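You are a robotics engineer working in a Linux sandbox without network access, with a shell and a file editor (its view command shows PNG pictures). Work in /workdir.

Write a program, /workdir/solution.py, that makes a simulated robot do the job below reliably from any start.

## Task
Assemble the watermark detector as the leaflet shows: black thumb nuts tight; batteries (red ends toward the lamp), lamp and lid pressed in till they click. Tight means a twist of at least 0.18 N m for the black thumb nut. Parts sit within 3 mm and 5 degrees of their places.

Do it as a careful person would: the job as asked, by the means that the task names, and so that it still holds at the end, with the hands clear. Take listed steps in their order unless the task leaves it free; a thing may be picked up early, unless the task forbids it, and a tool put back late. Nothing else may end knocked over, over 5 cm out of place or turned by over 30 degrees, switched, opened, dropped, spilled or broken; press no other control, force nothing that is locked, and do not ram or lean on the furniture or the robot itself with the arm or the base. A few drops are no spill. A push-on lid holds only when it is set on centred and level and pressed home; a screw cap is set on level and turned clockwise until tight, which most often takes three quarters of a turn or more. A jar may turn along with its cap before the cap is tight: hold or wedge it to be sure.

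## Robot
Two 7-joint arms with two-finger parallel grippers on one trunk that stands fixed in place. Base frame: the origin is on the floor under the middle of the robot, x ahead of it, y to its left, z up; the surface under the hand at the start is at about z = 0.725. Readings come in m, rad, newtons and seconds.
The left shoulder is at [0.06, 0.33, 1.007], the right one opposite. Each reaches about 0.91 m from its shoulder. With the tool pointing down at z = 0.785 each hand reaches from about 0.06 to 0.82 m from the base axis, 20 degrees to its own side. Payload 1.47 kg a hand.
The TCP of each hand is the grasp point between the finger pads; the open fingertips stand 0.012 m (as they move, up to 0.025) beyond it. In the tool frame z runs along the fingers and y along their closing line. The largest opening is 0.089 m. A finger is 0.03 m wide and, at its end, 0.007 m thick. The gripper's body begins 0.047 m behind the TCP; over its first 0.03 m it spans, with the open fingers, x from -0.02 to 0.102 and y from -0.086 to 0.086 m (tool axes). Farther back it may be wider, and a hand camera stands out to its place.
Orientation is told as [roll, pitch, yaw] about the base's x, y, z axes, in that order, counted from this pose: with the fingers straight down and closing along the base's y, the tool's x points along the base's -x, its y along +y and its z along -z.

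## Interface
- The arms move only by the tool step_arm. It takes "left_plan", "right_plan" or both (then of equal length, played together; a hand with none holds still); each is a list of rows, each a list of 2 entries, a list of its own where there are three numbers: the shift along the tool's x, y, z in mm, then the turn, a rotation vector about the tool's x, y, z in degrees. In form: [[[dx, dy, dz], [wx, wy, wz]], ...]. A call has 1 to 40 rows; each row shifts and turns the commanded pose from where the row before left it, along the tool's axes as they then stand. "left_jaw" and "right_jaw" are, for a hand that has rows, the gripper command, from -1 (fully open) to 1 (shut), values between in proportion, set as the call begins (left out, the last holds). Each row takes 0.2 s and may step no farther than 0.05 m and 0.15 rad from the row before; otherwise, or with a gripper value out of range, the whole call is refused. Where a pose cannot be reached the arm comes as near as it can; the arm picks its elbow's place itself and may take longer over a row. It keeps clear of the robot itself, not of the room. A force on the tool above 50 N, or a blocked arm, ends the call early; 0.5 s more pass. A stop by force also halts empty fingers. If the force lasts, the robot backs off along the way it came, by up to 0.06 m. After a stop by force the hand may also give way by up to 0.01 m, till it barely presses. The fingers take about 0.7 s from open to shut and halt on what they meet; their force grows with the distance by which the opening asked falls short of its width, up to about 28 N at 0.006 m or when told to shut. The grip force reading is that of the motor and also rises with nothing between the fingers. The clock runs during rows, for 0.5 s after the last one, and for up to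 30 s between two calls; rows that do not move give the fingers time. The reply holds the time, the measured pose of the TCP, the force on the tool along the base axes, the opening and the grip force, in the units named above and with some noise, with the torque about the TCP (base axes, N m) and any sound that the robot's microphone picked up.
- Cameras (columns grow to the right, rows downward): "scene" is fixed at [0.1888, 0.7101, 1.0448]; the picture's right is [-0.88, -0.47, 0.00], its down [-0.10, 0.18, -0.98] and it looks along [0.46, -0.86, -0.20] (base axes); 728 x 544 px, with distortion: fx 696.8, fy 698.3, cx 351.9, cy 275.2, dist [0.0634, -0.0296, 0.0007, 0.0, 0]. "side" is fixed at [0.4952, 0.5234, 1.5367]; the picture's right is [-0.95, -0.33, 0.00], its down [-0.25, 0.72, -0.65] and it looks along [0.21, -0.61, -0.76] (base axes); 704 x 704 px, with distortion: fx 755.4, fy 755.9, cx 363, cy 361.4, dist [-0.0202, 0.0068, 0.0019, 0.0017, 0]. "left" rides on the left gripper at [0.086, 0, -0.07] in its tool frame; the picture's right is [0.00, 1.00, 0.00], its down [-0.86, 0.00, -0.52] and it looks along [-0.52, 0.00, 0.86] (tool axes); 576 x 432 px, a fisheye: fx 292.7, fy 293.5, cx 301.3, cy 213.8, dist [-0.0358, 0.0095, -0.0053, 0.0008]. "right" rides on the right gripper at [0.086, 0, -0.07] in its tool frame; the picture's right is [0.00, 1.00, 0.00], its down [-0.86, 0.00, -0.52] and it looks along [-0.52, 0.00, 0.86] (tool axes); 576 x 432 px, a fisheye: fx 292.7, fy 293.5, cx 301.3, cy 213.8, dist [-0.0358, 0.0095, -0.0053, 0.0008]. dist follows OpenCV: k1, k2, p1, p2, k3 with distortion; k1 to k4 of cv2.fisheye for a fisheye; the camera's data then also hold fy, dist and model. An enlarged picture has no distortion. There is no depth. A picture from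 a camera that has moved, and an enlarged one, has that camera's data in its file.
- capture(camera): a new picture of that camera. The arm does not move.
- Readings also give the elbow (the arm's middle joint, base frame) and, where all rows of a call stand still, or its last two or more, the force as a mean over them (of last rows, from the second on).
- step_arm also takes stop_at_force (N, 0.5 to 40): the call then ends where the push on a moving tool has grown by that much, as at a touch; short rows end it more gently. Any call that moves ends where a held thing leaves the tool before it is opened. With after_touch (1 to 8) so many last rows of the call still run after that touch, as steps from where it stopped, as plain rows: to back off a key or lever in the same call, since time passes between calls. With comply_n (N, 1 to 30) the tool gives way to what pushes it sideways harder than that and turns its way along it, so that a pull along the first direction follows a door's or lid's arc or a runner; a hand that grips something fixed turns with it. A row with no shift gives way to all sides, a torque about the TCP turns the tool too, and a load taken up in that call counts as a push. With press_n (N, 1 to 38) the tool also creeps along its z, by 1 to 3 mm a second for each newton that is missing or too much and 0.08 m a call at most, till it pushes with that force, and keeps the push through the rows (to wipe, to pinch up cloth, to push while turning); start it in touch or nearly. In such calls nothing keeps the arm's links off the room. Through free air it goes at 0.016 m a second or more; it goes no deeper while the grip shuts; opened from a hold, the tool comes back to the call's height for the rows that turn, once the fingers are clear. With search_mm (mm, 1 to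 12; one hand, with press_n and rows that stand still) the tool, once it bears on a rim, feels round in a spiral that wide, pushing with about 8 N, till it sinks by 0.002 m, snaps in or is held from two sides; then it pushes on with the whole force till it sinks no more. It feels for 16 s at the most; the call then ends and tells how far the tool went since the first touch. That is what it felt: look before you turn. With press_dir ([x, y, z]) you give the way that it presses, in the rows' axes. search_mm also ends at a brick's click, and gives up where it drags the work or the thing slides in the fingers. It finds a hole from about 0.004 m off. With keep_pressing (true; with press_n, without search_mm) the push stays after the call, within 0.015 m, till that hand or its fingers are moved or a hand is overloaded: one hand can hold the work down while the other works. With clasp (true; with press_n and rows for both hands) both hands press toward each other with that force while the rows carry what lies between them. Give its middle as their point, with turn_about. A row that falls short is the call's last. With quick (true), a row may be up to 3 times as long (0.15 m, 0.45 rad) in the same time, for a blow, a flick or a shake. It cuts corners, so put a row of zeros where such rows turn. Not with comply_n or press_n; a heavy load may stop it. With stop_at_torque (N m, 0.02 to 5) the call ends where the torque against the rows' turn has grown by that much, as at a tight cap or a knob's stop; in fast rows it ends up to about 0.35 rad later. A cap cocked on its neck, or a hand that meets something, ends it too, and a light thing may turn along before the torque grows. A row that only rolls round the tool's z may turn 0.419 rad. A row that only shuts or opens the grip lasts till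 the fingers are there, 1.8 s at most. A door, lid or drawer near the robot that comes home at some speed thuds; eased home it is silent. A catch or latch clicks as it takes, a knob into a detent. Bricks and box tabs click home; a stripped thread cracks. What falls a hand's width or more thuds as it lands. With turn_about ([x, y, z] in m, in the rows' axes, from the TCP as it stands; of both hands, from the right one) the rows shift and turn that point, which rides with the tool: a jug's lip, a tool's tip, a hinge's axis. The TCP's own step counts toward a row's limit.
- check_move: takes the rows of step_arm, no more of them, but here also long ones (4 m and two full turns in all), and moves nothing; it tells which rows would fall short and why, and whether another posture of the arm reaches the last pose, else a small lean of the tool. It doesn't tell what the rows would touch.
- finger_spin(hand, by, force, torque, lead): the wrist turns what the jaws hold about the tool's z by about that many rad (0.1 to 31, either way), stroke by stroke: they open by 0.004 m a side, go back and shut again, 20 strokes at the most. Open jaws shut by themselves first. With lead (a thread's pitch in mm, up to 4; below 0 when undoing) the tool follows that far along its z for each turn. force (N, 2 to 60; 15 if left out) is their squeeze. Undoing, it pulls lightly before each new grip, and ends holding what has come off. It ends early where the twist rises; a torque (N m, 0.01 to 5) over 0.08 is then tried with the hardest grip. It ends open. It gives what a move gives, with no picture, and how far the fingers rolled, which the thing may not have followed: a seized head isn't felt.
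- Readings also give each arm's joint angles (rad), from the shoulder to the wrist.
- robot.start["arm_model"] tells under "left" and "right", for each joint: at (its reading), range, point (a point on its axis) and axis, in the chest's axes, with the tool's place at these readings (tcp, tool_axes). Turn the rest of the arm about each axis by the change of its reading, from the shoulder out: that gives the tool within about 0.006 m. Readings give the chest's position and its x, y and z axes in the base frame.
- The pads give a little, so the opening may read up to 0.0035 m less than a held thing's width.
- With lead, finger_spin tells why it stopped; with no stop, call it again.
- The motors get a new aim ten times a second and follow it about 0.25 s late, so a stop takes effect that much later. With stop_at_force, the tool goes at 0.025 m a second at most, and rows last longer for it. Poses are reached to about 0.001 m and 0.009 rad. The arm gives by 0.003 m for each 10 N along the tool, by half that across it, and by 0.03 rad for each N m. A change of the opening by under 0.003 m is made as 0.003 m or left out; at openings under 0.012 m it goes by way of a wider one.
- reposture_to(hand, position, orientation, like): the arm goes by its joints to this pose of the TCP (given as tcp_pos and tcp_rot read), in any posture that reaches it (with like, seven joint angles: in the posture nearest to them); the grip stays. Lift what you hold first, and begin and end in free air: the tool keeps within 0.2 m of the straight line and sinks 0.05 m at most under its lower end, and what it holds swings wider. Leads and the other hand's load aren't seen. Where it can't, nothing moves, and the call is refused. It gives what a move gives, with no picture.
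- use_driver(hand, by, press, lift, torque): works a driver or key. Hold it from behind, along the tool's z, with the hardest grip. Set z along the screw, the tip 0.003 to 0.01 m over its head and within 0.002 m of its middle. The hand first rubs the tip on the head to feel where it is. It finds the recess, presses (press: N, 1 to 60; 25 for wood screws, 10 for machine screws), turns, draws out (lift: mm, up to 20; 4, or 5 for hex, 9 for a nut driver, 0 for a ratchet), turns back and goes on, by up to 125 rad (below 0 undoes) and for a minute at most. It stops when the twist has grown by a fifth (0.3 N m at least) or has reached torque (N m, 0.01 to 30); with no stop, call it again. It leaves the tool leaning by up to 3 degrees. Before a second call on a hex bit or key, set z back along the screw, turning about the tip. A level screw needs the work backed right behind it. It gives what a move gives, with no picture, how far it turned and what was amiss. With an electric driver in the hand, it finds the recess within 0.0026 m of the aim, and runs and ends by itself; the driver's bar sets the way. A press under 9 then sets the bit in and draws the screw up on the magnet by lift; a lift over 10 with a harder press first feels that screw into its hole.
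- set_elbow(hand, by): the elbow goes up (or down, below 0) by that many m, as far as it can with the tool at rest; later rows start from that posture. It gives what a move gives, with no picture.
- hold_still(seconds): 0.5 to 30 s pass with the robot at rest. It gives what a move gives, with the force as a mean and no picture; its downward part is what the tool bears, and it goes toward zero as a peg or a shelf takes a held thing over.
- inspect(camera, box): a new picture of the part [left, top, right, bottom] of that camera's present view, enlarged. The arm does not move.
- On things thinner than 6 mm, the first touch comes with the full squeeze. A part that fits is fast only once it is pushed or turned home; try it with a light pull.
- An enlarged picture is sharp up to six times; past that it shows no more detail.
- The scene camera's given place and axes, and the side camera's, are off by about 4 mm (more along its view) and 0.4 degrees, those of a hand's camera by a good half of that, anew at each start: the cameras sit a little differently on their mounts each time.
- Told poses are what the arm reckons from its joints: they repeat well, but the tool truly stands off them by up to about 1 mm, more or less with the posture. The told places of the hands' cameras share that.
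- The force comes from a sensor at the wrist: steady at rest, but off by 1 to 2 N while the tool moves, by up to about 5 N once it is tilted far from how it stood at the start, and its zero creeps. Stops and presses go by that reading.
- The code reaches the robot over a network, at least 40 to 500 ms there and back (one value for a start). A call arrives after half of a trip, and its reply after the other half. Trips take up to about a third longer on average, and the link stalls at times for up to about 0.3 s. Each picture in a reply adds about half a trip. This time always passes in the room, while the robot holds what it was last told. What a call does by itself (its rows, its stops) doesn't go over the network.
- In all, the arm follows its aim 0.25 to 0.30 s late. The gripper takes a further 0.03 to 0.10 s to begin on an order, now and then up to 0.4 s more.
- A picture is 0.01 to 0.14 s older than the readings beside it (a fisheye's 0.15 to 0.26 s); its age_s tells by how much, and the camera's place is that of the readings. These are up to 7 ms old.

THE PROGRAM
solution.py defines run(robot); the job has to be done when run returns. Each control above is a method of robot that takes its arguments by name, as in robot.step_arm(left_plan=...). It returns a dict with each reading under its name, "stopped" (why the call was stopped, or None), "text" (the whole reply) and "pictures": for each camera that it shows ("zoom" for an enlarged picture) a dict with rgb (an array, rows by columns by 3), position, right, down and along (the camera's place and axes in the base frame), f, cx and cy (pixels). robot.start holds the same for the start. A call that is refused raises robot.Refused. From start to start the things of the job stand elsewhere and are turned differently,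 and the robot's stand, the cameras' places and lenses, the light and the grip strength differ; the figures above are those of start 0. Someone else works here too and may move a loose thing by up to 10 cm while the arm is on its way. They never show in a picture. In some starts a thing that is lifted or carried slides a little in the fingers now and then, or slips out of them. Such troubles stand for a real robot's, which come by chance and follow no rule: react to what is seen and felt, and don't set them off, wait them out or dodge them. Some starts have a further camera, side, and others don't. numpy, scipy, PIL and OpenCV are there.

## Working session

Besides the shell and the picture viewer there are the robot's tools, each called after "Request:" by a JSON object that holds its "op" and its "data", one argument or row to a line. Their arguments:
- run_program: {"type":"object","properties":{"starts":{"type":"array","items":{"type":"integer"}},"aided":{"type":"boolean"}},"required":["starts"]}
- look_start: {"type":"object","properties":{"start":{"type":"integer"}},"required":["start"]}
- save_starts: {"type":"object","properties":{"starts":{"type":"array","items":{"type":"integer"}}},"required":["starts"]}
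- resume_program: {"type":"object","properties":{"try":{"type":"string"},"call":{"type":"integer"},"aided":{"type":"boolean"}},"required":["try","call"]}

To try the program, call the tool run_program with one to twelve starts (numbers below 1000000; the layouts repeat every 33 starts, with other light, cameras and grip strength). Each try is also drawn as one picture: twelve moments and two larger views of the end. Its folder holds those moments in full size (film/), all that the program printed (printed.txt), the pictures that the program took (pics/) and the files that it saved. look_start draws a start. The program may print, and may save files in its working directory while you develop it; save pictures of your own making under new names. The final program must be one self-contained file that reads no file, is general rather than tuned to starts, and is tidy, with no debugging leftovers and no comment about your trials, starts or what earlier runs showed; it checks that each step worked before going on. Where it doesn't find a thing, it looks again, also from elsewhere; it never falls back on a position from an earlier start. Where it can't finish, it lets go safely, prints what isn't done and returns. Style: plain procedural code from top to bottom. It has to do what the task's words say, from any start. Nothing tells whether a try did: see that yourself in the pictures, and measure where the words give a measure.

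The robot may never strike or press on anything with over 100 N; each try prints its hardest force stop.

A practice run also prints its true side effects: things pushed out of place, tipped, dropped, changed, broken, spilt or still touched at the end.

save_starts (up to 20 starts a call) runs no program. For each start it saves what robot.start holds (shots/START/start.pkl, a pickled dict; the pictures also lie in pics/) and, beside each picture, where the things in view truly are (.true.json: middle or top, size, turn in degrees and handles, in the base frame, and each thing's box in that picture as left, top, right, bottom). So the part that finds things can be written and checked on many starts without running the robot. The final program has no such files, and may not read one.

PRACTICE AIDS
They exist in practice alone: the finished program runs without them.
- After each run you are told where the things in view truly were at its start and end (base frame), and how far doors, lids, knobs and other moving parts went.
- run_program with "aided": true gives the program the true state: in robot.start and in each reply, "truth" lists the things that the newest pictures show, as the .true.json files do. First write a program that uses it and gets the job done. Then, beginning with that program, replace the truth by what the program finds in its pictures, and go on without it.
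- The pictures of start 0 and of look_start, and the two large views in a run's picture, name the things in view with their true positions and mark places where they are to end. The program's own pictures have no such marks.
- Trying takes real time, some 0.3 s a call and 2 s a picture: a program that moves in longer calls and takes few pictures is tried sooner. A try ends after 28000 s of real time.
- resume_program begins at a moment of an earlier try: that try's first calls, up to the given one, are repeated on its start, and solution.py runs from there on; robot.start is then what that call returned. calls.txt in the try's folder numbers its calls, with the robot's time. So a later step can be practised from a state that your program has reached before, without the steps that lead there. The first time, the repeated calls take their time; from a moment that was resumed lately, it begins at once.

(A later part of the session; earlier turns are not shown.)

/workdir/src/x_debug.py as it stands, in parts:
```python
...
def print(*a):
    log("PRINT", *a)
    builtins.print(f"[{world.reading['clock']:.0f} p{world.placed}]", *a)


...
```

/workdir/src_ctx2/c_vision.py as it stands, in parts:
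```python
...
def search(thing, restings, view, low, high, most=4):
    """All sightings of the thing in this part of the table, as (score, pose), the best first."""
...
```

```bash
cd /workdir && for s in 6 7 13 14 5 8; do echo "=== $s"; sed -n '/STEP 9/,$p' runs/026_start$s/log.txt | grep -E "lowered|measure|play|seat_h|way|closed" | sed 's/np.float64//g; s/array//g; s/  */ /g' | cut -c1-260; done; ls runs/026_start6 | grep -v "^v[0-9]" ; tail -30 runs/026_start6/printed.txt
```

```text
=== 6
[1100 #490] way ('left', (0.02), 'w', 47, 'grip', ([ 0. , 0. , 19.55, 180.01, -0. , 0. ]), 'part', ([530.3 , 272.98, 734.5 ]), 'goal', None)
[1113 #496] closed tcp [526.8 271.8 753.4] F [-0.2, -0.1, 0.0] T [0.0, -0.02, 0.01] gap 0.0468 gf 26.7 j7 -1.22
[1119 #499] measure v070_measure grey battery lid [0.62 0.62 0.61 0.17 0.62 0.19] at [474.97 46.88 800.42] 69 base 0.87 held [ 0.73 0.54 -0.61 0.07 -0.11 -0.11] base [497.44 103.49 724.57 68.71]
[1123 #501] measure v071_measure grey battery lid [0.55 0.55 0.55 0.35 0.55 0.2 ] at [474.24 46.78 779.36] 69 base 0.92 held [ 0.62 0.19 -0.81 0.07 -0.19 -0.1 ] base [497.22 103.3 724.93 68.69]
[1126 #503] measure v072_measure grey battery lid [0.6 0.6 0.6 0.22 0.6 0.3 ] at [474.42 46.66 773.06] 69 base 0.92 held [ 0.42 0.42 -0.77 0.04 0.1 -0.08] base [497.36 103.16 724.65 68.68]
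[1140 #510] lowered False (0.0175,) tcp [475.3 45.4 776.6] F [-1.4, 0.6, 4.6] T [0.1, -0.07, 0.05] gap 0.0468 gf 26.9 j7 -2.00 [ 0.13 -0.79 1.66 0.21 -0.1 -0.1 ]
[1141 #511] play left 0 {} tcp [473.9 45.9 774.5] F [-0.2, 0.0, 0.4] T [0.0, -0.02, 0.02] gap 0.0532 gf 0.1 j7 -2.01 ['heard: snap']
=== 7
[758 #442] way ('left', (0.02), 'w', 47, 'grip', ([ 0. , 0. , 19.55, 180.01, 0. , 0. ]), 'part', ([478.17, 313.97, 734.5 ]), 'goal', None)
[770 #448] closed tcp [479.8 311. 754.3] F [-0.8, -0.3, -0.2] T [0.03, -0.09, -0.02] gap 0.0467 gf 28.5 j7 -0.47
[778 #451] measure v071_measure grey battery lid [0.98 0.99 0.99 0.99 0.99 0.2 ] at [522.36 139.23 800.54] -56 base 0.89 held [ 0.95 0.59 0.41 0.13 -0.99 0.03] base [556.56 88.2 724.96 -56.48]
[780 #453] measure v072_measure grey battery lid [0.97 0.97 0.97 0.97 0.97 0.32] at [522.08 140.71 780.89] -57 base 0.91 held [ 0.64 0.08 0.47 0.14 -1.01 0.01] base [556.7 88.58 725.01 -56.48]
[782 #455] measure v073_measure grey battery lid [0.98 0.98 0.98 0.47 0.98 0.47] at [522.16 140.76 774.08] -57 base 0.94 held [ 0.73 0.04 0.58 0.14 -1.02 0.01] base [556.74 88.48 725.13 -56.47]
[787 #457] lowered False (0.0175,) tcp [522.8 139.9 777.6] F [-1.1, -0.2, 2.2] T [0.09, -0.06, -0.02] gap 0.0467 gf 28.1 j7 0.36 [ 0.58 0.06 0.84 -0.03 0.1 0.27]
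[788 #458] play left 0 {} tcp [523. 140.2 776.6] F [-0.8, -0.3, -0.2] T [0.04, -0.09, -0.02] gap 0.0531 gf 0.0 j7 0.36 ['heard: snap']
=== 13
[882 #550] way ('left', (0.02), 'w', 47, 'grip', ([ 0. , 0. , 19.55, 180.01, 0. , 0. ]), 'part', ([580.51, 319.86, 734.5 ]), 'goal', None)
[897 #558] closed tcp [582.3 317.2 754.3] F [-0.4, 0.7, -0.2] T [-0.13, -0.05, 0.01] gap 0.0468 gf 21.8 j7 -1.07
[904 #561] measure v093_measure grey battery lid [0.52 0.97 0.97 0.96 0.72 0.35] at [512.25 89.03 796. ] -41 base 0.89 held [ 1.24 0.82 4.45 -0.17 -1.16 0.03] base [558.43 49.11 724.76 -41.15]
[906 #563] measure v094_measure grey battery lid [0.97 0.96 0.96 0.96 0.96 0.19] at [512.12 90.2 779.76] -41 base 0.92 held [ 1.34 0.49 4.71 0.01 -1.07 -0.01] base [558.92 49.2 724.71 -41.15]
[909 #565] measure v095_measure grey battery lid [0.97 0.97 0.97 0.97 0.97 0.3 ] at [511.93 90.41 772.78] -41 base 0.95 held [ 1.41 0.65 4.81 0.11 -1.14 0.02] base [558.74 49.13 724.64 -41.17]
[917 #571] lowered False (0.0175,) tcp [512.2 90.9 781.3] F [-1.0, 1.7, 3.9] T [-0.04, 0.0, 0.02] gap 0.0472 gf 21.8 j7 -0.29 [ 0.45 0.09 0.82 -0.12 0.05 0.03]
[918 #572] play left 0 {} tcp [512.2 91. 779.2] F [-0.4, 0.7, 0.0] T [-0.12, -0.05, 0.01] gap 0.0532 gf 0.1 j7 -0.29 ['heard: snap']
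=== 14
[869 #486] way ('right', (0.49), 'w', 47, 'grip', ([ 0. , -0. , 19.55, 180.01, -0. , 0. ]), 'part', ([522.33, 93.18, 734.5 ]), 'goal', None)
[881 #492] closed tcp [523.8 94.3 754.1] F [0.4, 0.0, 0.0] T [-0.02, 0.07, 0.01] gap 0.0473 gf 27.1 j7 -0.47
[887 #495] measure v078_measure grey battery lid [0.92 0.92 0.92 0.92 0.8 0.39] at [662.14 -34.89 800.25] 3 base 0.96 held [ 0.82 -0.22 0.4 -0.12 -0.67 -0.01] base [ 602.12 -38.05 724.91 -176.7 ]
[889 #497] measure v079_measure grey battery lid [0.9 0.9 0.9 0.53 0.9 0.44] at [662.43 -35.79 780.02] 3 base 0.95 held [ 0.84 -0.21 0.64 -0.25 -0.58 -0.11] base [ 602.23 -37.85 724.87 -176.74]
[892 #499] measure v080_measure grey battery lid [0.93 0.93 0.93 0.57 0.93 0.25] at [662.97 -35.2 773.06] 3 base 0.96 held [ 0.55 -0.02 0.69 -0.24 -0.8 -0.15] base [ 602.04 -38.05 724.9 -176.72]
[898 #502] lowered False (0.0175,) tcp [662.7 -34.1 777.8] F [0.3, 0.2, 1.7] T [-0.02, 0.07, 0.02] gap 0.0473 gf 27.6 j7 0.50 [ 0.19 -0.48 1.16 0.01 -0.12 -0.24]
[899 #503] play right 0 {} tcp [662.8 -34.4 776.1] F [0.2, 0.3, 0.1] T [-0.07, 0.05, 0.01] gap 0.0532 gf 0.0 j7 0.50 ['heard: snap']
=== 5
[785 #465] way ('left', (0.43), 'w', 47, 'grip', ([ 2.56, -0. , 22.65, 0. , -165.01, 0. ]), 'part', ([629.74, 21.61, 734.5 ]), 'goal', None)
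[798 #471] closed tcp [623.2 22.9 757.8] F [-0.1, 1.5, 0.8] T [-0.18, -0.06, -0.04] gap 0.0472 gf 28.2 j7 -0.72
[804 #474] measure v075_measure grey battery lid [0.93 0.95 0.95 0.42 0.89 0.42] at [463.35 67.63 799.48] 99 base 0.89 held [-0.2 -0.91 1.02 -0.08 0.08 -0.06] base [474.38 5.73 724.99 -81. ]
[807 #476] measure v076_measure grey battery lid [0.94 0.94 0.61 0.6 0.94 0.41] at [463.04 66.95 779.47] 99 base 0.92 held [-0.47 -0.66 1.2 -0.14 -0.25 -0.09] base [474.28 5.77 725.16 -81. ]
[809 #478] measure v077_measure grey battery lid [0.96 0.95 0.94 0.39 0.94 0.38] at [463.48 66.37 773.61] 99 base 0.85 held [-0.04 -0.66 1.08 -0.19 -0.02 -0.14] base [474.12 5.68 725.23 -81.01]
[818 #485] play left 9 {'stop_at_force': 5} tcp [463.6 69.2 781.6] F [0.4, 1.0, -2.1] T [-0.2, 0.03, -0.03] gap 0.0472 gf 27.6 j7 0.33 ['stopped in row 10 (left hand): the force on the tool changed by as much as was asked; the commanded pose now l']
[818 #485] lowered True (0.0175,) tcp [463.6 69.2 781.6] F [0.4, 1.0, -2.1] T [-0.2, 0.03, -0.03] gap 0.0472 gf 27.6 j7 0.33 [-0.08 0.23 1.16 0.05 0.01 0.12]
[825 #489] seat_height 0.7305 v078_seat grey battery lid [0.72 0.71] at [464.4 66.85 757.77] -81 base 0.94
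[834 #492] play left 18 {'stop_at_force': 20} tcp [464.8 65.9 789.5] F [-0.4, 1.8, 1.0] T [-0.06, 0.04, 0.0] gap 0.0 gf 21.8 j7 0.27 ['heard: snap', 'stopped in row 15 (left hand): the force on the tool changed by as much as was asked; the commanded pose now l
[834 #492] lowered True (0.0175, 20, 0.001) tcp [464.8 65.9 789.5] F [-0.4, 1.8, 1.0] T [-0.06, 0.04, 0.0] gap 0.0 gf 21.8 j7 0.27 
=== 8
[1008 #530] way ('left', (0.1), 'w', 47, 'grip', ([ 0. , 0. , 19.55, 0. , -180.01, -0. ]), 'part', ([598.19, 117.76, 734.5 ]), 'goal', None)
[1023 #538] closed tcp [597.3 114.5 754.3] F [-0.5, -0.8, -0.6] T [0.1, -0.09, 0.01] gap 0.0472 gf 27.6 j7 0.25
[1030 #541] measure v095_measure grey battery lid [0.96 0.96 0.96 0.96 0.88 0.18] at [549.93 -22.87 799.4 ] 176 base 0.9 held [ 0.02 0.48 0.33 -0.13 -0.52 -0.16] base [611.89 -27.88 724.86 -4.17]
[1033 #543] measure v096_measure grey battery lid [0.84 0.93 0.91 0.37 0.85 0.34] at [550.96 -22.23 779.99] 176 base 0.89 held [-0.17 0.04 0.34 -0.24 0.1 -0.19] base [611.95 -27.68 724.96 -4.22]
[1036 #545] measure v097_measure grey battery lid [0.95 0.95 0.95 0.95 0.95 0.23] at [550.66 -22.31 772.8 ] 176 base 0.92 held [-0.02 0.43 0.47 -0.3 -0.37 -0.18] base [611.89 -27.89 725.05 -4.2 ]
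[1043 #549] lowered False (0.0175,) tcp [550.6 -23.4 777.6] F [0.0, -0.3, 1.5] T [0.1, 0.08, 0.01] gap 0.0468 gf 27.2 j7 -0.90 [ 0.14 -0.48 1.03 -0.13 -0.32 0.16]
[1049 #553] seat_height 1.082 v098_seat grey battery lid [0.91 0.91] at [550.44 -23.75 757.55] -4 base 0.96
[1061 #558] play left 18 {'stop_at_force': 20} tcp [550.6 -23.4 790.2] F [-1.4, 0.0, 1.1] T [0.1, -0.05, 0.01] gap 0.0 gf 21.8 j7 -0.88 ['heard: snap', 'stopped in row 17 (left hand): the force on the tool changed by as much as was asked; the commanded pose no
[1061 #558] lowered True (0.0175, 20, 0.001) tcp [550.6 -23.4 790.2] F [-1.4, 0.0, 1.1] T [0.1, -0.05, 0.01] gap 0.0 gf 21.8 j7 -0.88 
calls.txt
cp_0.pk
cp_1.pk
cp_2.pk
cp_3.pk
cp_4.pk
cp_5.pk
cp_6.pk
cp_7.pk
cp_8.pk
cp_9.pk
film
film.png
log.txt
pics
printed.txt
solution.py
[1143 p10] The detector is assembled.
```

```bash
cd /workdir && sed -n 505,520p runs/026_start6/calls.txt | cut -c1-400
```

```text
505 1130.4 s step_arm
506 1131.9 s step_arm
507 1133.4 s step_arm
508 1134.9 s step_arm
509 1136.4 s step_arm
510 1139.5 s step_arm
511 1141.1 s step_arm
512 1143.4 s step_arm
513 1147.7 s step_arm
```

```bash
cd /workdir && for s in 2 11; do echo "=== $s"; sed -n '/STEP 5/,/STEP 7/p' runs/026_start$s/log.txt | grep -E "STEP|PRINT|lowered|measure|play|seat_h|way|closed|sight" | sed 's/np.float64//g; s/array//g; s/  */ /g' | cut -c1-260; done
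```

```text
=== 2
[684 #337] STEP 5 green filter slide
[684 #337] way ('left', (1.76), 'w', 4, 'grip', ([ -0. , 2.95, 35.6 , 119.28, -119.28, 15.7 ]), 'part', ([798.66, 263.82, 756. ]), 'goal', None)
[720 #348] sight v048_sight green filter slide [0.8 0.9 0.86 0.78] at [795.96 265.35 756.7 ] 104 base None
[730 #354] closed tcp [792.7 264.4 791.3] F [-0.1, -0.9, 0.2] T [0.12, -0.02, 0.04] gap 0.004 gf 25.0 j7 -0.32
[736 #357] measure v049_measure green filter slide [0.21 0.22 0.22 0.17 0.21 0.13] at [628.02 72.56 812.78] 46 base 0.94 held [ 0.25 0.68 -0.15 0.07 -0.38 -0.05] base [ 645.26 90.06 724.79 -134.63]
[739 #359] measure v050_measure green filter slide [0.21 0.21 0.21 0.21 0.21 0.15] at [628.72 73.03 792.66] 46 base 0.92 held [ 0.24 0.67 -0.19 0.09 0.31 -0.13] base [ 645.44 89.82 724.87 -134.6 ]
[742 #361] measure v051_measure green filter slide [0.18 0.18 0.18 0.29 0.19 0.12] at [631.68 70.23 776.21] 46 base 0.92 held [-0.62 0.73 9.27 0.1 4.66 -0.15] base [ 645.52 89.75 724.85 -134.61]
[750 #364] play left 11 {'stop_at_force': 5} tcp [627.2 75.9 817.5] F [-0.1, -0.7, 0.4] T [0.11, 0.0, 0.03] gap 0.004 gf 25.7 j7 0.40 ['stopped in row 11 (left hand): the force on the tool changed by as much as was asked; the commanded pose now l']
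[750 #364] lowered True (0.021,) tcp [627.2 75.9 817.5] F [-0.1, -0.7, 0.4] T [0.11, 0.0, 0.03] gap 0.004 gf 25.7 j7 0.40 [-0.09 0.81 4.83 0.14 0.07 0.17]
[754 #367] measure v052_measure green filter slide [0.1 0.21 0.16 0.25 0.2 0.19] at [630.23 72.78 778.92] 46 base 0.9 held [ 1.75 0.42 17.68 0.09 0.65 -0.21] base [ 645.48 90.02 724.76 -134.62]
[761 #370] lowered False (0.021,) tcp [623.6 79.7 818.9] F [-0.7, -0.6, 3.0] T [0.14, 0.02, 0.04] gap 0.004 gf 26.1 j7 0.45 [-0.44 0.68 -1.16 -0.03 0.15 -0.14]
[767 #374] seat_height 0.6257 v053_seat green filter slide [0.63 0.64] at [629.18 73.07 768.41] -135 base 0.88
[767 #374] STEP 6 orange lamp plug
[767 #374] way ('left', (0.22), 'w', 30, 'grip', ([ 0. , 0. , 27.67, 180.01, -0. , 0. ]), 'part', ([648.69, 219.17, 741. ]), 'goal', None)
[772 #376] sight v054_sight orange lamp plug [0.73 0.52 0.52 0.52 0.52 0.52 0.73] at [646.01 220.72 741.07] -85 base None
[783 #382] closed tcp [646.2 220.9 768.7] F [-0.2, -0.7, 0.3] T [0.09, -0.03, 0.0] gap 0.03 gf 27.8 j7 1.23
[789 #385] measure v055_measure orange lamp plug [0.54 0.58 0.58 0.15 0.58 0.14] at [645.64 91.23 799.29] -135 base 0.8 held [-0.39 0.34 -0.15 -0.05 0.05 -0.04] base [ 645.74 90.1 724.84 -134.6 ]
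[792 #387] measure v056_measure orange lamp plug [0.21 0.22 0.14 0.02 0.2 0.02] at [646.16 90.96 779.08] -135 base 0.85 held [-0.66 -0.1 -0.2 -0.07 -0.27 -0.05] base [ 645.76 89.89 724.95 -134.61]
[795 #389] measure v057_measure orange lamp plug [0.14 0.14 0.14 0.02 0.13 0.03] at [646.62 91.66 770.82] -135 base 0.84 held [-0.79 -0.41 -0.2 -0.09 -0.22 -0.06] base [ 645.76 89.96 724.86 -134.61]
[802 #393] play left 5 {'stop_at_force': 5} tcp [646.5 90.9 793.9] F [-0.3, -0.4, 0.5] T [0.08, -0.02, 0.0] gap 0.03 gf 27.8 j7 1.81 ['stopped in row 5 (left hand): the force on the tool changed by as much as was asked; the commanded pose now li']
[802 #393] lowered True (0.0097,) tcp [646.5 90.9 793.9] F [-0.3, -0.4, 0.5] T [0.08, -0.02, 0.0] gap 0.03 gf 27.8 j7 1.81 [-0.53 0.23 3.57 -0.09 0.11 -0.01]
[805 #396] measure v058_measure orange lamp plug [0.14 0.14 0.14 0.04 0.14 0.02] at [646.99 91.51 770.97] -135 base 0.86 held [-0.35 -0.37 -0.18 -0.11 -0.16 -0.03] base [ 645.63 89.89 724.76 -134.62]
[813 #400] play left 5 {'stop_at_force': 5} tcp [646.7 90.6 791.1] F [0.1, -0.8, 0.9] T [0.11, -0.04, 0.01] gap 0.03 gf 27.6 j7 1.80 ['stopped in row 6 (left hand): the force on the tool changed by as much as was asked; the commanded pose now li']
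[813 #400] lowered True (0.0097,) tcp [646.7 90.6 791.1] F [0.1, -0.8, 0.9] T [0.11, -0.04, 0.01] gap 0.03 gf 27.6 j7 1.80 [-0.13 0.57 0.85 -0.11 0.05 -0.02]
[827 #406] seat_height 2.0076 v059_seat orange lamp plug [0.69 0.34] at [645.99 90.6 765.05] -135 base 0.87
[838 #409] play left 18 {'stop_at_force': 20} tcp [647.5 90.5 803.8] F [-0.3, -0.5, 0.8] T [0.09, -0.01, 0.01] gap 0.0 gf 20.0 j7 -1.10 ['heard: snap', 'stopped in row 18 (left hand): the force on the tool changed by as much as was asked; the commanded pose no
[838 #409] lowered True (0.0173, 20, 0.001) tcp [647.5 90.5 803.8] F [-0.3, -0.5, 0.8] T [0.09, -0.01, 0.01] gap 0.0 gf 20.0 j7 -1.10 
[840 #410] STEP 7 battery
=== 11
[589 #356] STEP 5 green filter slide
[589 #356] way ('left', (2.57), 'w', 4, 'grip', ([ -0. , 4.16, 36.76, 110.41, -110.41, 29.58]), 'part', ([778.06, -4.63, 756. ]), 'goal', None)
[621 #367] sight v066_sight green filter slide [0.86 0.75 0.8 ] at [777.58 -4.46 756.02] 76 base None
[627 #371] closed tcp [773.2 -3.2 792.6] F [0.1, 0.0, -0.5] T [-0.01, -0.02, -0.01] gap 0.0038 gf 25.3 j7 -0.78
[634 #374] measure v067_measure green filter slide [0.06 0.06 0.04 0.06 0.04 0.03] at [536.8 -52.13 808.38] 15 base 0.96 held [ 0.97 -0.22 -0.15 -0.01 0.39 -0.03] base [ 557.6 -41.73 724.94 -164.95]
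[636 #376] measure v068_measure green filter slide [0.06 0.06 0.04 0.07 0. 0.05] at [536.79 -51.49 787.49] 15 base 0.95 held [ 0.71 -0.25 7.51 -0.01 0.73 -0.03] base [ 557.38 -41.72 724.68 -164.95]
[638 #378] measure v069_measure green filter slide [0.04 0.04 0.05 0.07 0.04 0.05] at [536.06 -51.43 781.13] 15 base 0.97 held [ 0.81 -0.02 15.58 0.01 0.73 -0.02] base [ 557.53 -41.85 724.87 -164.96]
[645 #382] play left 11 {'stop_at_force': 5} tcp [532.1 -36.7 820.1] F [-0.1, 0.7, 0.0] T [-0.09, -0.02, -0.01] gap 0.0038 gf 25.8 j7 0.13 ['stopped in row 12 (left hand): the force on the tool changed by as much as was asked; the commanded pose now l']
[645 #382] lowered True (0.021,) tcp [532.1 -36.7 820.1] F [-0.1, 0.7, 0.0] T [-0.09, -0.02, -0.01] gap 0.0038 gf 25.8 j7 0.13 [-0.16 0.77 2.24 -0.17 -0.2 0.18]
[648 #385] measure v070_measure green filter slide [0.03 0.05 0.03 0.07 0.03 0.05] at [535.63 -50.95 779.59] 15 base 0.96 held [ 0.39 -0.27 23.31 -0. 0.84 -0.04] base [ 557.44 -41.4 724.79 -164.96]
[658 #392] lowered False (0.021,) tcp [530.5 -32.5 821.6] F [-0.2, 0.7, -0.7] T [-0.14, -0.04, -0.01] gap 0.0038 gf 25.4 j7 0.13 [-0.34 0.11 -3.17 -0.17 0.23 0.22]
[678 #400] seat_height FAILED v071_seat green filter slide [0.09 0.15 0.15 0.16 0.15 0.11] at [533.81 -46.81 774.04] -164 base 0.87
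[678 #400] PRINT Trouble: the green filter slide does not sit in its place
[682 #402] STEP 5 green filter slide
[682 #402] way ('right', (0.63), 'w', 4, 'grip', ([ 0.1 , -9.39, 43.18, -127.13, -127.2 , 0. ]), 'part', ([536.05, -48.18, 779.27]), 'goal', None)
[693 #405] sight v072_sight green filter slide [0.37 0.39 0.39 0.39 0.39 0.01 0.26 0.19 0.23 0.25 0.12] at [527.55 -26.23 756.31] 15 base None
[699 #408] closed tcp [535.6 -50.9 823.7] F [-0.2, 0.2, 0.3] T [-0.06, 0.08, 0.05] gap 0.0038 gf 25.8 j7 1.51
[707 #411] measure v073_measure green filter slide [0.12 0.12 0.16 0.17 0.2 0.1 ] at [536.11 -56.73 806.07] 15 base 0.98 held [-7.32 0.47 8.14 0.64 -1.29 -0.29] base [ 557.18 -42.14 725.02 -165.18]
[710 #413] measure v074_measure green filter slide [0.18 0.18 0.18 0.16 0.16 0.16] at [533.88 -48.1 793.97] 15 base 0.96 held [-7.22 0.3 8.15 0.84 -1.39 -0.28] base [ 557.15 -42.43 724.92 -165.16]
[712 #415] measure v075_measure green filter slide [0.17 0.16 0.14 0.17 0.14 0.16] at [534.39 -47.56 780.23] 14 base 0.95 held [-6.9 0.61 8.16 0.9 -1.48 -0.14] base [ 557.29 -41.93 724.93 -165.16]
[716 #417] play right 11 {'stop_at_force': 5} tcp [535.2 -52.2 823.1] F [1.6, -0.9, -1.5] T [-0.06, 0.01, 0.0] gap 0.0038 gf 25.4 j7 -1.16 ['stopped in row 10 (right hand): the force on the tool changed by as much as was asked; the commanded pose now ']
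[716 #417] lowered True (0.021,) tcp [535.2 -52.2 823.1] F [1.6, -0.9, -1.5] T [-0.06, 0.01, 0.0] gap 0.0038 gf 25.4 j7 -1.16 [-0.3 1.54 3.66 -0.01 0.2 0.26]
[719 #420] measure v076_measure green filter slide [0.17 0.16 0.18 0.17 0.16 0.16] at [533.71 -45.87 789.79] 14 base 0.94 held [-7.34 0.19 8.12 0.84 -1.51 -0.08] base [ 557.25 -42.26 724.96 -165.17]
[729 #427] play right 11 {'stop_at_force': 5} tcp [535.8 -51.3 824.7] F [1.1, -0.5, -0.2] T [-0.05, -0.03, 0.0] gap 0.0035 gf 25.0 j7 -1.16 ['stopped in row 10 (right hand): the force on the tool changed by as much as was asked; the commanded pose now ']
[729 #427] lowered True (0.021,) tcp [535.8 -51.3 824.7] F [1.1, -0.5, -0.2] T [-0.05, -0.03, 0.0] gap 0.0035 gf 25.0 j7 -1.16 [-0.38 0.72 5.24 -0.27 -0.31 -0.3 ]
[732 #430] measure v077_measure green filter slide [0.19 0.2 0.23 0.22 0.2 0.19] at [533.8 -49.39 784.9 ] 15 base 0.96 held [-7.82 -0.42 10.2 0.6 -3.5 -0.1 ] base [ 556.17 -42.42 724.7 -165.13]
[738 #434] play right 11 {'stop_at_force': 5} tcp [536.4 -51.2 833.9] F [1.0, -1.7, 0.5] T [-0.14, 0.06, 0.0] gap 0.0038 gf 24.7 j7 -1.19 ['stopped in row 7 (right hand): the force on the tool changed by as much as was asked; the commanded pose now l']
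[738 #434] lowered True (0.021,) tcp [536.4 -51.2 833.9] F [1.0, -1.7, 0.5] T [-0.14, 0.06, 0.0] gap 0.0038 gf 24.7 j7 -1.19 [-1.64 1.46 12.33 0.3 -0.07 -0.38]
[741 #437] measure v078_measure green filter slide [0.18 0.2 0.19 0.23 0.22 0.22] at [530.72 -43.22 779.63] 15 base 0.93 held [-3.37 -0.34 17.39 0.65 -4.55 -0.14] base [ 557.11 -41.86 724.93 -165.16]
[751 #444] lowered False (0.021,) tcp [536.4 -54.9 826.6] F [0.9, 0.4, 0.3] T [-0.01, 0.02, -0.04] gap 0.0024 gf 24.9 j7 -1.22 [-0.02 -0.19 -2.12 -0.03 0.16 0.12]
[756 #448] seat_height 0.2538 v079_seat green filter slide [0.54 0.54] at [534.49 -48.26 768.17] -165 base 0.96
[756 #448] STEP 6 orange lamp plug
[756 #448] way ('left', (0.75), 'w', 30, 'grip', ([ -2.98, 0. , 30.71, 178.47, -0. , 23.5 ]), 'part', ([749.74, 64.97, 741. ]), 'goal', None)
[768 #451] sight v080_sight orange lamp plug [0.69 0.67 0.37 0.37 0.37 0.37 0.37] at [748.96 65.69 741.04] -41 base None
[774 #455] closed tcp [747. 67.8 772.5] F [0.2, -0.1, 0.7] T [-0.03, -0.01, 0.0] gap 0.0301 gf 28.5 j7 0.16
[782 #458] measure v081_measure orange lamp plug [0.63 0.63 0.64 0.2 0.64 0.22] at [558.35 -43.21 798.28] -165 base 0.84 held [-0.9 -0.98 0.75 -0.11 -0.13 0.02] base [ 557.46 -42.49 725.14 -164.94]
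[784 #460] measure v082_measure orange lamp plug [0.48 0.49 0.5 0.1 0.5 0.11] at [557.88 -42.73 778.71] -165 base 0.84 held [-1.43 -1.39 0.79 -0.16 -0.14 0.06] base [ 557.6 -42.4 724.92 -164.96]
[786 #462] measure v083_measure orange lamp plug [0.36 0.43 0.43 0.05 0.43 0.11] at [557.7 -42.36 772.47] -165 base 0.79 held [-1.86 -1.23 0.78 -0.23 1.92 0.06] base [ 557.99 -42.29 725.09 -164.92]
[795 #469] lowered False (0.0097,) tcp [560.5 -40.6 796.2] F [-1.0, 0.9, 2.8] T [0.03, 0.11, -0.01] gap 0.0301 gf 28.3 j7 1.97 [ 0.1 0.36 1.23 0.18 -0.21 0.08]
[800 #473] seat_height 1.7149 v084_seat orange lamp plug [0.62 0.61] at [559.02 -42.43 764.78] -165 base 0.96
[810 #477] play left 18 {'stop_at_force': 20} tcp [560. -42.7 804. ] F [0.2, 0.2, -0.1] T [0.01, -0.02, 0.0] gap 0.0 gf 22.2 j7 1.82 ['heard: snap', 'stopped in row 15 (left hand): the force on the tool changed by as much as was asked; the commanded pose now l
[810 #477] lowered True (0.0173, 20, 0.001) tcp [560. -42.7 804. ] F [0.2, 0.2, -0.1] T [0.01, -0.02, 0.0] gap 0.0 gf 22.2 j7 1.82 
[811 #478] STEP 7 battery
```

```bash
cd /workdir && cat mont.py; ls runs/026_start2/v05*.jpg runs/026_start2/v06*.jpg; python3 mont.py /tmp/m.png 4 0.75 0 runs/026_start2/v05[1-9]*.jpg runs/026_start2/v06[0-4]*.jpg
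```

```text
import sys,cv2,numpy as np
# usage: mont.py out cols scale rot files...
out,cols,sc,rot=sys.argv[1],int(sys.argv[2]),float(sys.argv[3]),int(sys.argv[4])
ims=[cv2.imread(f) for f in sys.argv[5:]]
if rot: ims=[cv2.rotate(i,cv2.ROTATE_180) for i in ims]
ims=[cv2.resize(i,None,fx=sc,fy=sc,interpolation=cv2.INTER_AREA if sc<1 else cv2.INTER_CUBIC) for i in ims]
H=max(i.shape[0] for i in ims);W=max(i.shape[1] for i in ims)
rows=(len(ims)+cols-1)//cols
M=np.zeros((rows*H,cols*W,3),np.uint8)
for k,(i,f) in enumerate(zip(ims,sys.argv[5:])):
    y,x=k//cols*H,k%cols*W; M[y:y+i.shape[0],x:x+i.shape[1]]=i
    cv2.putText(M,f.split('/')[-1][:-4],(x+3,y+12),0,0.45,(0,255,255),1)
cv2.imwrite(out,M)
runs/026_start2/v050_measure.jpg
runs/026_start2/v051_measure.jpg
runs/026_start2/v052_measure.jpg
runs/026_start2/v053_seat.jpg
runs/026_start2/v054_sight.jpg
runs/026_start2/v055_measure.jpg
runs/026_start2/v056_measure.jpg
runs/026_start2/v057_measure.jpg
runs/026_start2/v058_measure.jpg
runs/026_start2/v059_seat.jpg
runs/026_start2/v060_sight.jpg
runs/026_start2/v061_measure.jpg
runs/026_start2/v062_measure.jpg
runs/026_start2/v063_measure.jpg
runs/026_start2/v064_seat.jpg
runs/026_start2/v065_sight.jpg
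runs/026_start2/v066_measure.jpg
runs/026_start2/v067_measure.jpg
runs/026_start2/v068_measure.jpg
runs/026_start2/v069_seat.jpg
```

View /tmp/m.png

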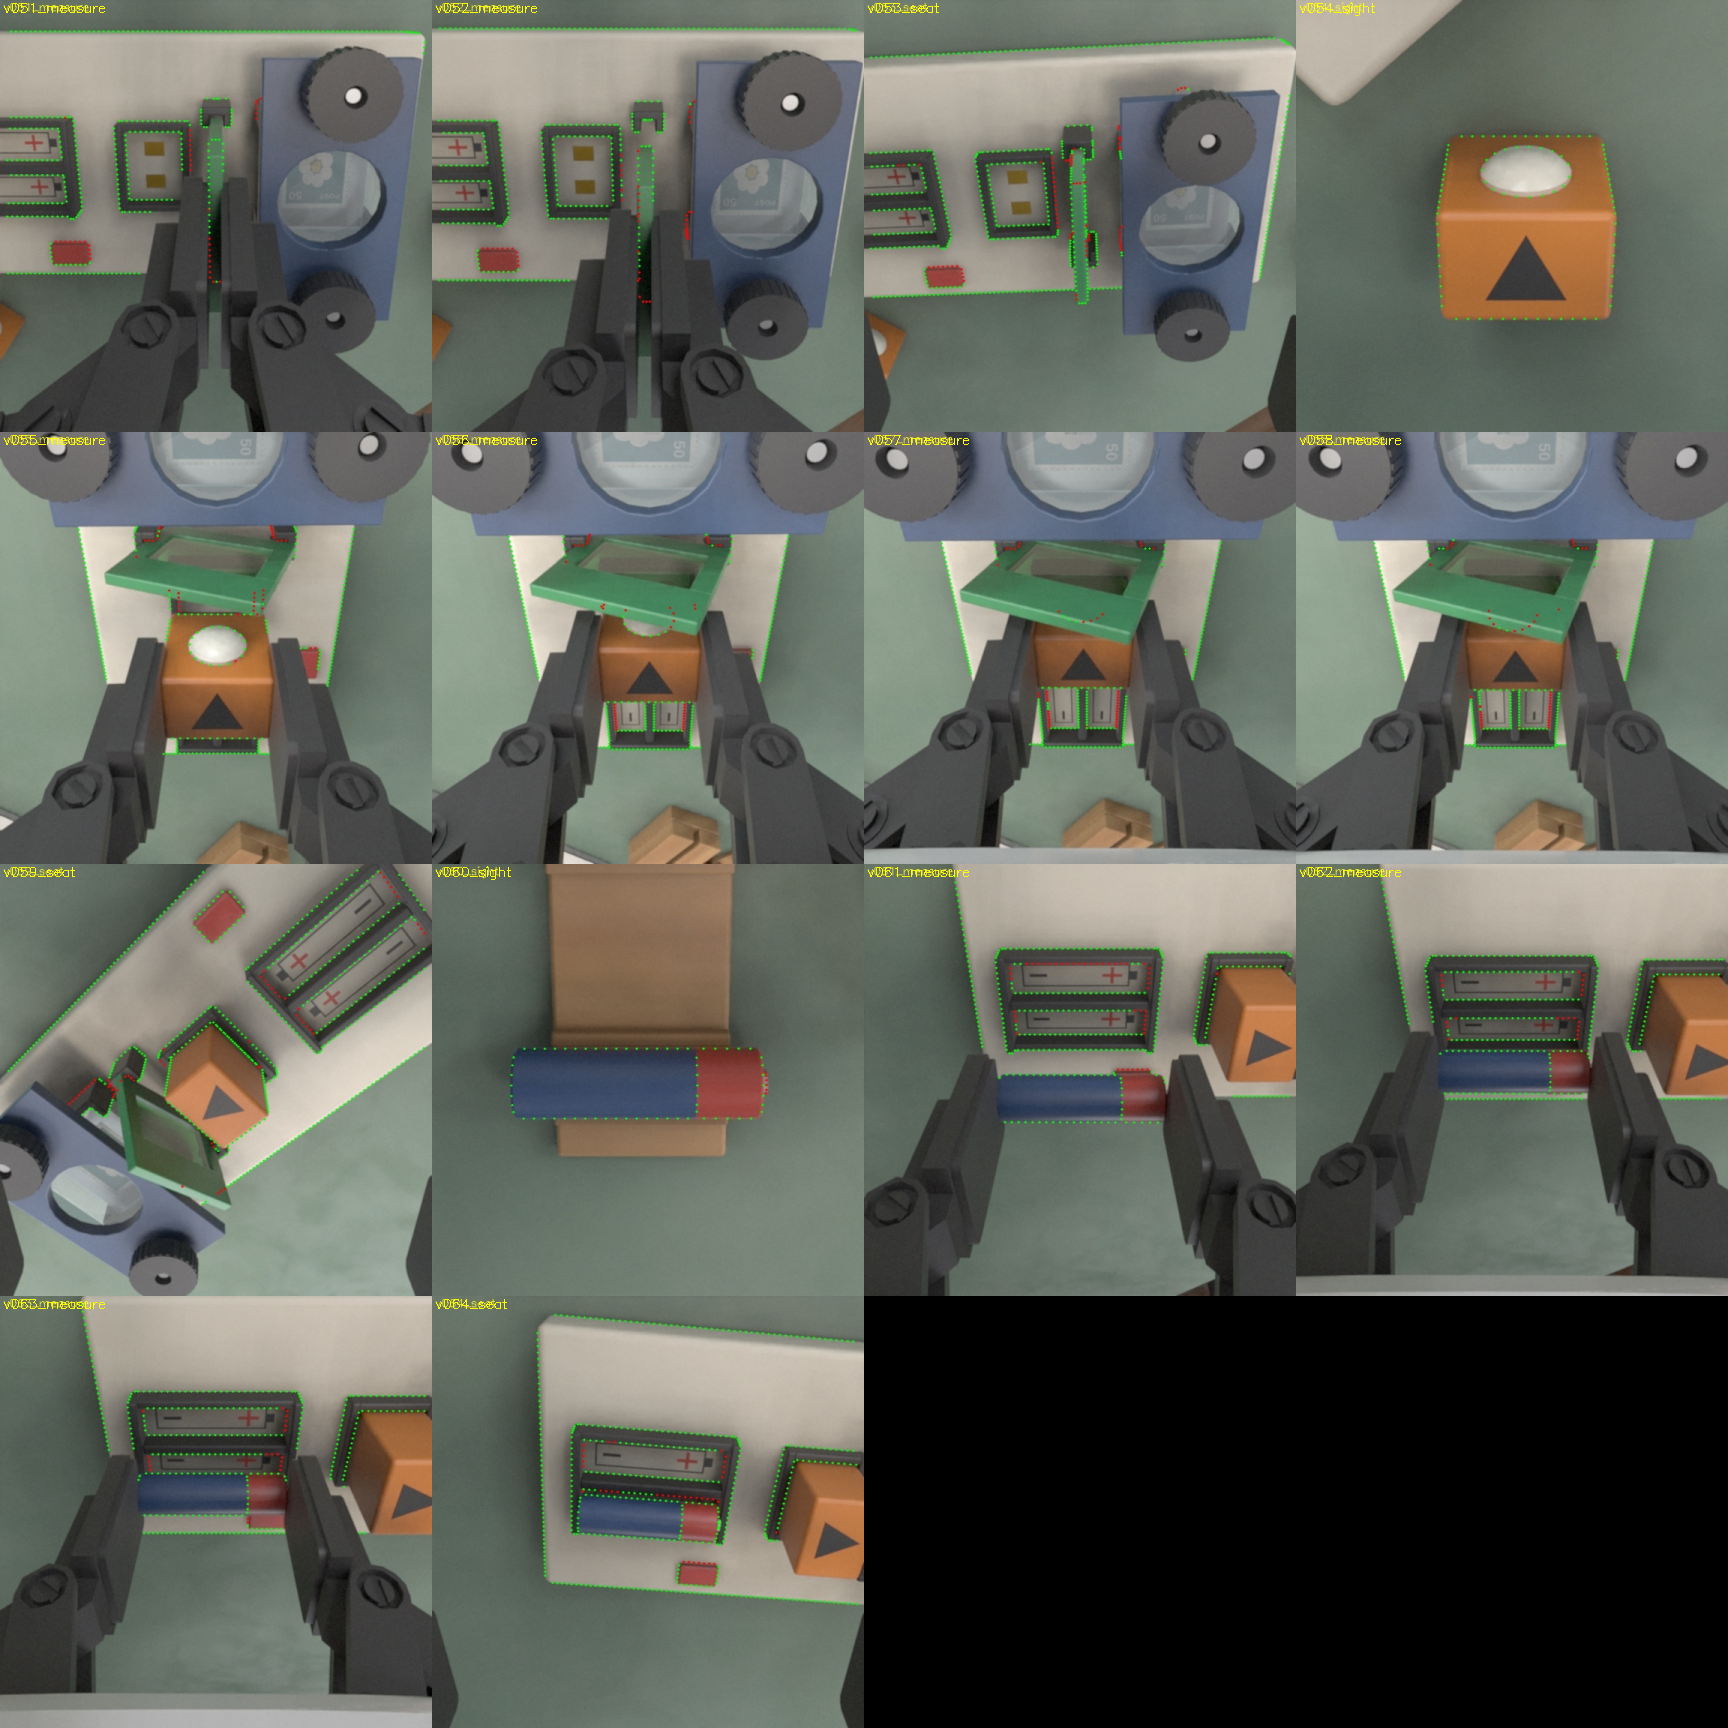

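```bash
cd /workdir && cat > t14.py <<'EOF'
import re,glob,sys
for f in sorted(glob.glob(sys.argv[1])):
    out=[]
    for l in open(f):
        l=re.sub(r'np.float64|array','',l)
        m=re.search(r'#(\d+)\]\s+measure\s+(v\d+)_measure (.*?) \[(.*?)\] at .* held \[(.*?)\]',l)
        if m:
            h=[float(x) for x in m.group(5).split()]; sc=[float(x) for x in m.group(4).split()]
            if abs(h[2])>1.8 or abs(h[0])>2.2 or abs(h[4])>2.5: out.append(f"   #{m.group(1)} {m.group(2)} {m.group(3)[:14]:14} s0 {sc[0]:.2f} max {max(sc):.2f} x {h[0]:.1f} z {h[2]:.1f} ry {h[4]:.1f}")
    print(f); print('\n'.join(out))
EOF
python3 t14.py 'runs/02[56]_start*/log.txt'
```

```text
runs/025_start0/log.txt

runs/025_start24/log.txt
   #62 v028 stamp plate    s0 0.44 max 0.73 x -0.3 z 2.7 ry 0.1
runs/025_start3/log.txt

runs/025_start5/log.txt
   #396 v063 orange lamp pl s0 0.14 max 0.20 x -2.6 z -0.3 ry 4.3
runs/026_start0/log.txt
   #420 v069 orange lamp pl s0 0.05 max 0.27 x 0.2 z 6.2 ry -0.3
   #422 v070 orange lamp pl s0 0.15 max 0.17 x 1.7 z 7.0 ry -4.1
   #424 v071 orange lamp pl s0 0.11 max 0.11 x 1.2 z 7.0 ry -4.3
   #452 v074 battery        s0 0.14 max 0.84 x 2.3 z 2.8 ry 0.0
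   #454 v075 battery        s0 0.84 max 0.84 x 3.0 z 2.8 ry 0.0
   #456 v076 battery        s0 0.77 max 0.77 x 2.9 z 2.7 ry 0.0
runs/026_start10/log.txt
   #294 v053 black thumb nu s0 0.36 max 0.49 x -0.4 z -3.7 ry -0.7
   #296 v054 black thumb nu s0 0.43 max 0.43 x -0.6 z -3.8 ry -0.5
   #298 v055 black thumb nu s0 0.44 max 0.44 x -0.7 z -3.8 ry -0.3
   #433 v060 green filter s s0 0.13 max 0.16 x -2.3 z 3.6 ry 3.2
   #435 v061 green filter s s0 0.10 max 0.17 x -4.7 z 6.4 ry 4.6
   #463 v066 orange lamp pl s0 0.63 max 0.63 x -2.5 z -0.2 ry 0.3
   #473 v067 orange lamp pl s0 0.63 max 0.63 x -2.3 z -0.3 ry 0.7
   #497 v071 battery        s0 0.74 max 0.79 x -2.3 z 0.5 ry 0.2
   #499 v072 battery        s0 0.91 max 0.92 x -2.5 z 0.6 ry 0.2
runs/026_start11/log.txt
   #376 v068 green filter s s0 0.06 max 0.07 x 0.7 z 7.5 ry 0.7
   #378 v069 green filter s s0 0.04 max 0.07 x 0.8 z 15.6 ry 0.7
   #385 v070 green filter s s0 0.03 max 0.07 x 0.4 z 23.3 ry 0.8
   #411 v073 green filter s s0 0.12 max 0.20 x -7.3 z 8.1 ry -1.3
   #413 v074 green filter s s0 0.18 max 0.18 x -7.2 z 8.2 ry -1.4
   #415 v075 green filter s s0 0.17 max 0.17 x -6.9 z 8.2 ry -1.5
   #420 v076 green filter s s0 0.17 max 0.18 x -7.3 z 8.1 ry -1.5
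   #430 v077 green filter s s0 0.19 max 0.23 x -7.8 z 10.2 ry -3.5
   #437 v078 green filter s s0 0.18 max 0.23 x -3.4 z 17.4 ry -4.5
runs/026_start13/log.txt
   #53 v032 stamp plate    s0 0.58 max 0.65 x 0.6 z 2.3 ry -0.2
   #55 v033 stamp plate    s0 0.67 max 0.67 x 0.6 z 2.1 ry -0.4
   #57 v034 stamp plate    s0 0.63 max 0.63 x 0.8 z 2.0 ry -0.3
   #426 v070 green filter s s0 0.21 max 0.34 x 1.7 z 4.2 ry -0.2
   #428 v071 green filter s s0 0.40 max 0.40 x 1.5 z 4.1 ry -0.2
   #430 v072 green filter s s0 0.39 max 0.39 x 1.5 z 4.1 ry -0.1
   #561 v093 grey battery l s0 0.52 max 0.97 x 1.2 z 4.5 ry -1.2
   #563 v094 grey battery l s0 0.97 max 0.97 x 1.3 z 4.7 ry -1.1
   #565 v095 grey battery l s0 0.97 max 0.97 x 1.4 z 4.8 ry -1.1
runs/026_start14/log.txt

runs/026_start2/log.txt
   #361 v051 green filter s s0 0.18 max 0.29 x -0.6 z 9.3 ry 4.7
   #367 v052 green filter s s0 0.10 max 0.25 x 1.8 z 17.7 ry 0.7
runs/026_start24/log.txt
   #67 v031 clear acrylic  s0 0.37 max 0.88 x 0.0 z 3.8 ry -3.0
   #69 v032 clear acrylic  s0 0.84 max 0.84 x 0.2 z 3.6 ry -2.9
   #71 v033 clear acrylic  s0 0.80 max 0.80 x 0.6 z 3.5 ry -2.8
   #101 v036 blue clamp fra s0 0.46 max 0.64 x 0.1 z 3.3 ry -0.2
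   #103 v037 blue clamp fra s0 0.63 max 0.65 x 0.1 z 3.5 ry -0.1
   #105 v038 blue clamp fra s0 0.64 max 0.64 x 0.1 z 3.4 ry -0.2
   #219 v047 black thumb nu s0 0.44 max 0.63 x -1.0 z -2.4 ry -0.1
   #221 v048 black thumb nu s0 0.65 max 0.67 x -0.7 z -2.4 ry -0.1
   #223 v049 black thumb nu s0 0.65 max 0.65 x -0.6 z -2.3 ry -0.0
runs/026_start4/log.txt
   #490 v074 battery        s0 0.82 max 0.92 x -1.6 z 2.4 ry 0.0
   #535 v081 grey battery l s0 0.52 max 0.96 x 1.4 z 4.6 ry -0.8
   #537 v082 grey battery l s0 0.96 max 0.96 x 1.5 z 4.7 ry -0.7
   #539 v083 grey battery l s0 0.94 max 0.96 x 1.2 z 5.2 ry -0.6
runs/026_start5/log.txt

runs/026_start6/log.txt
   #443 v061 battery        s0 0.62 max 0.83 x 2.4 z -1.9 ry -0.2
runs/026_start7/log.txt

runs/026_start8/log.txt
   #87 v038 clear acrylic  s0 0.67 max 0.87 x 2.3 z 3.9 ry -4.3
   #89 v039 clear acrylic  s0 0.85 max 0.91 x 1.6 z 3.7 ry -4.3
   #91 v040 clear acrylic  s0 0.82 max 0.94 x 2.2 z 2.5 ry -3.2
   #113 v043 blue clamp fra s0 0.46 max 0.87 x -1.6 z 3.2 ry 1.9
   #115 v044 blue clamp fra s0 0.84 max 0.84 x -1.5 z 3.5 ry 2.0
   #117 v045 blue clamp fra s0 0.84 max 0.84 x -1.7 z 3.6 ry 2.0
   #127 v046 blue clamp fra s0 0.83 max 0.83 x -1.6 z 3.5 ry 2.2
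   #454 v079 battery        s0 0.38 max 0.57 x 3.3 z -4.0 ry 0.3
   #456 v080 battery        s0 0.51 max 0.51 x 3.4 z -4.0 ry 0.3
   #458 v081 battery        s0 0.46 max 0.50 x 2.7 z -4.0 ry 0.3
   #468 v082 battery        s0 0.45 max 0.50 x 3.0 z -3.9 ry 0.3
```

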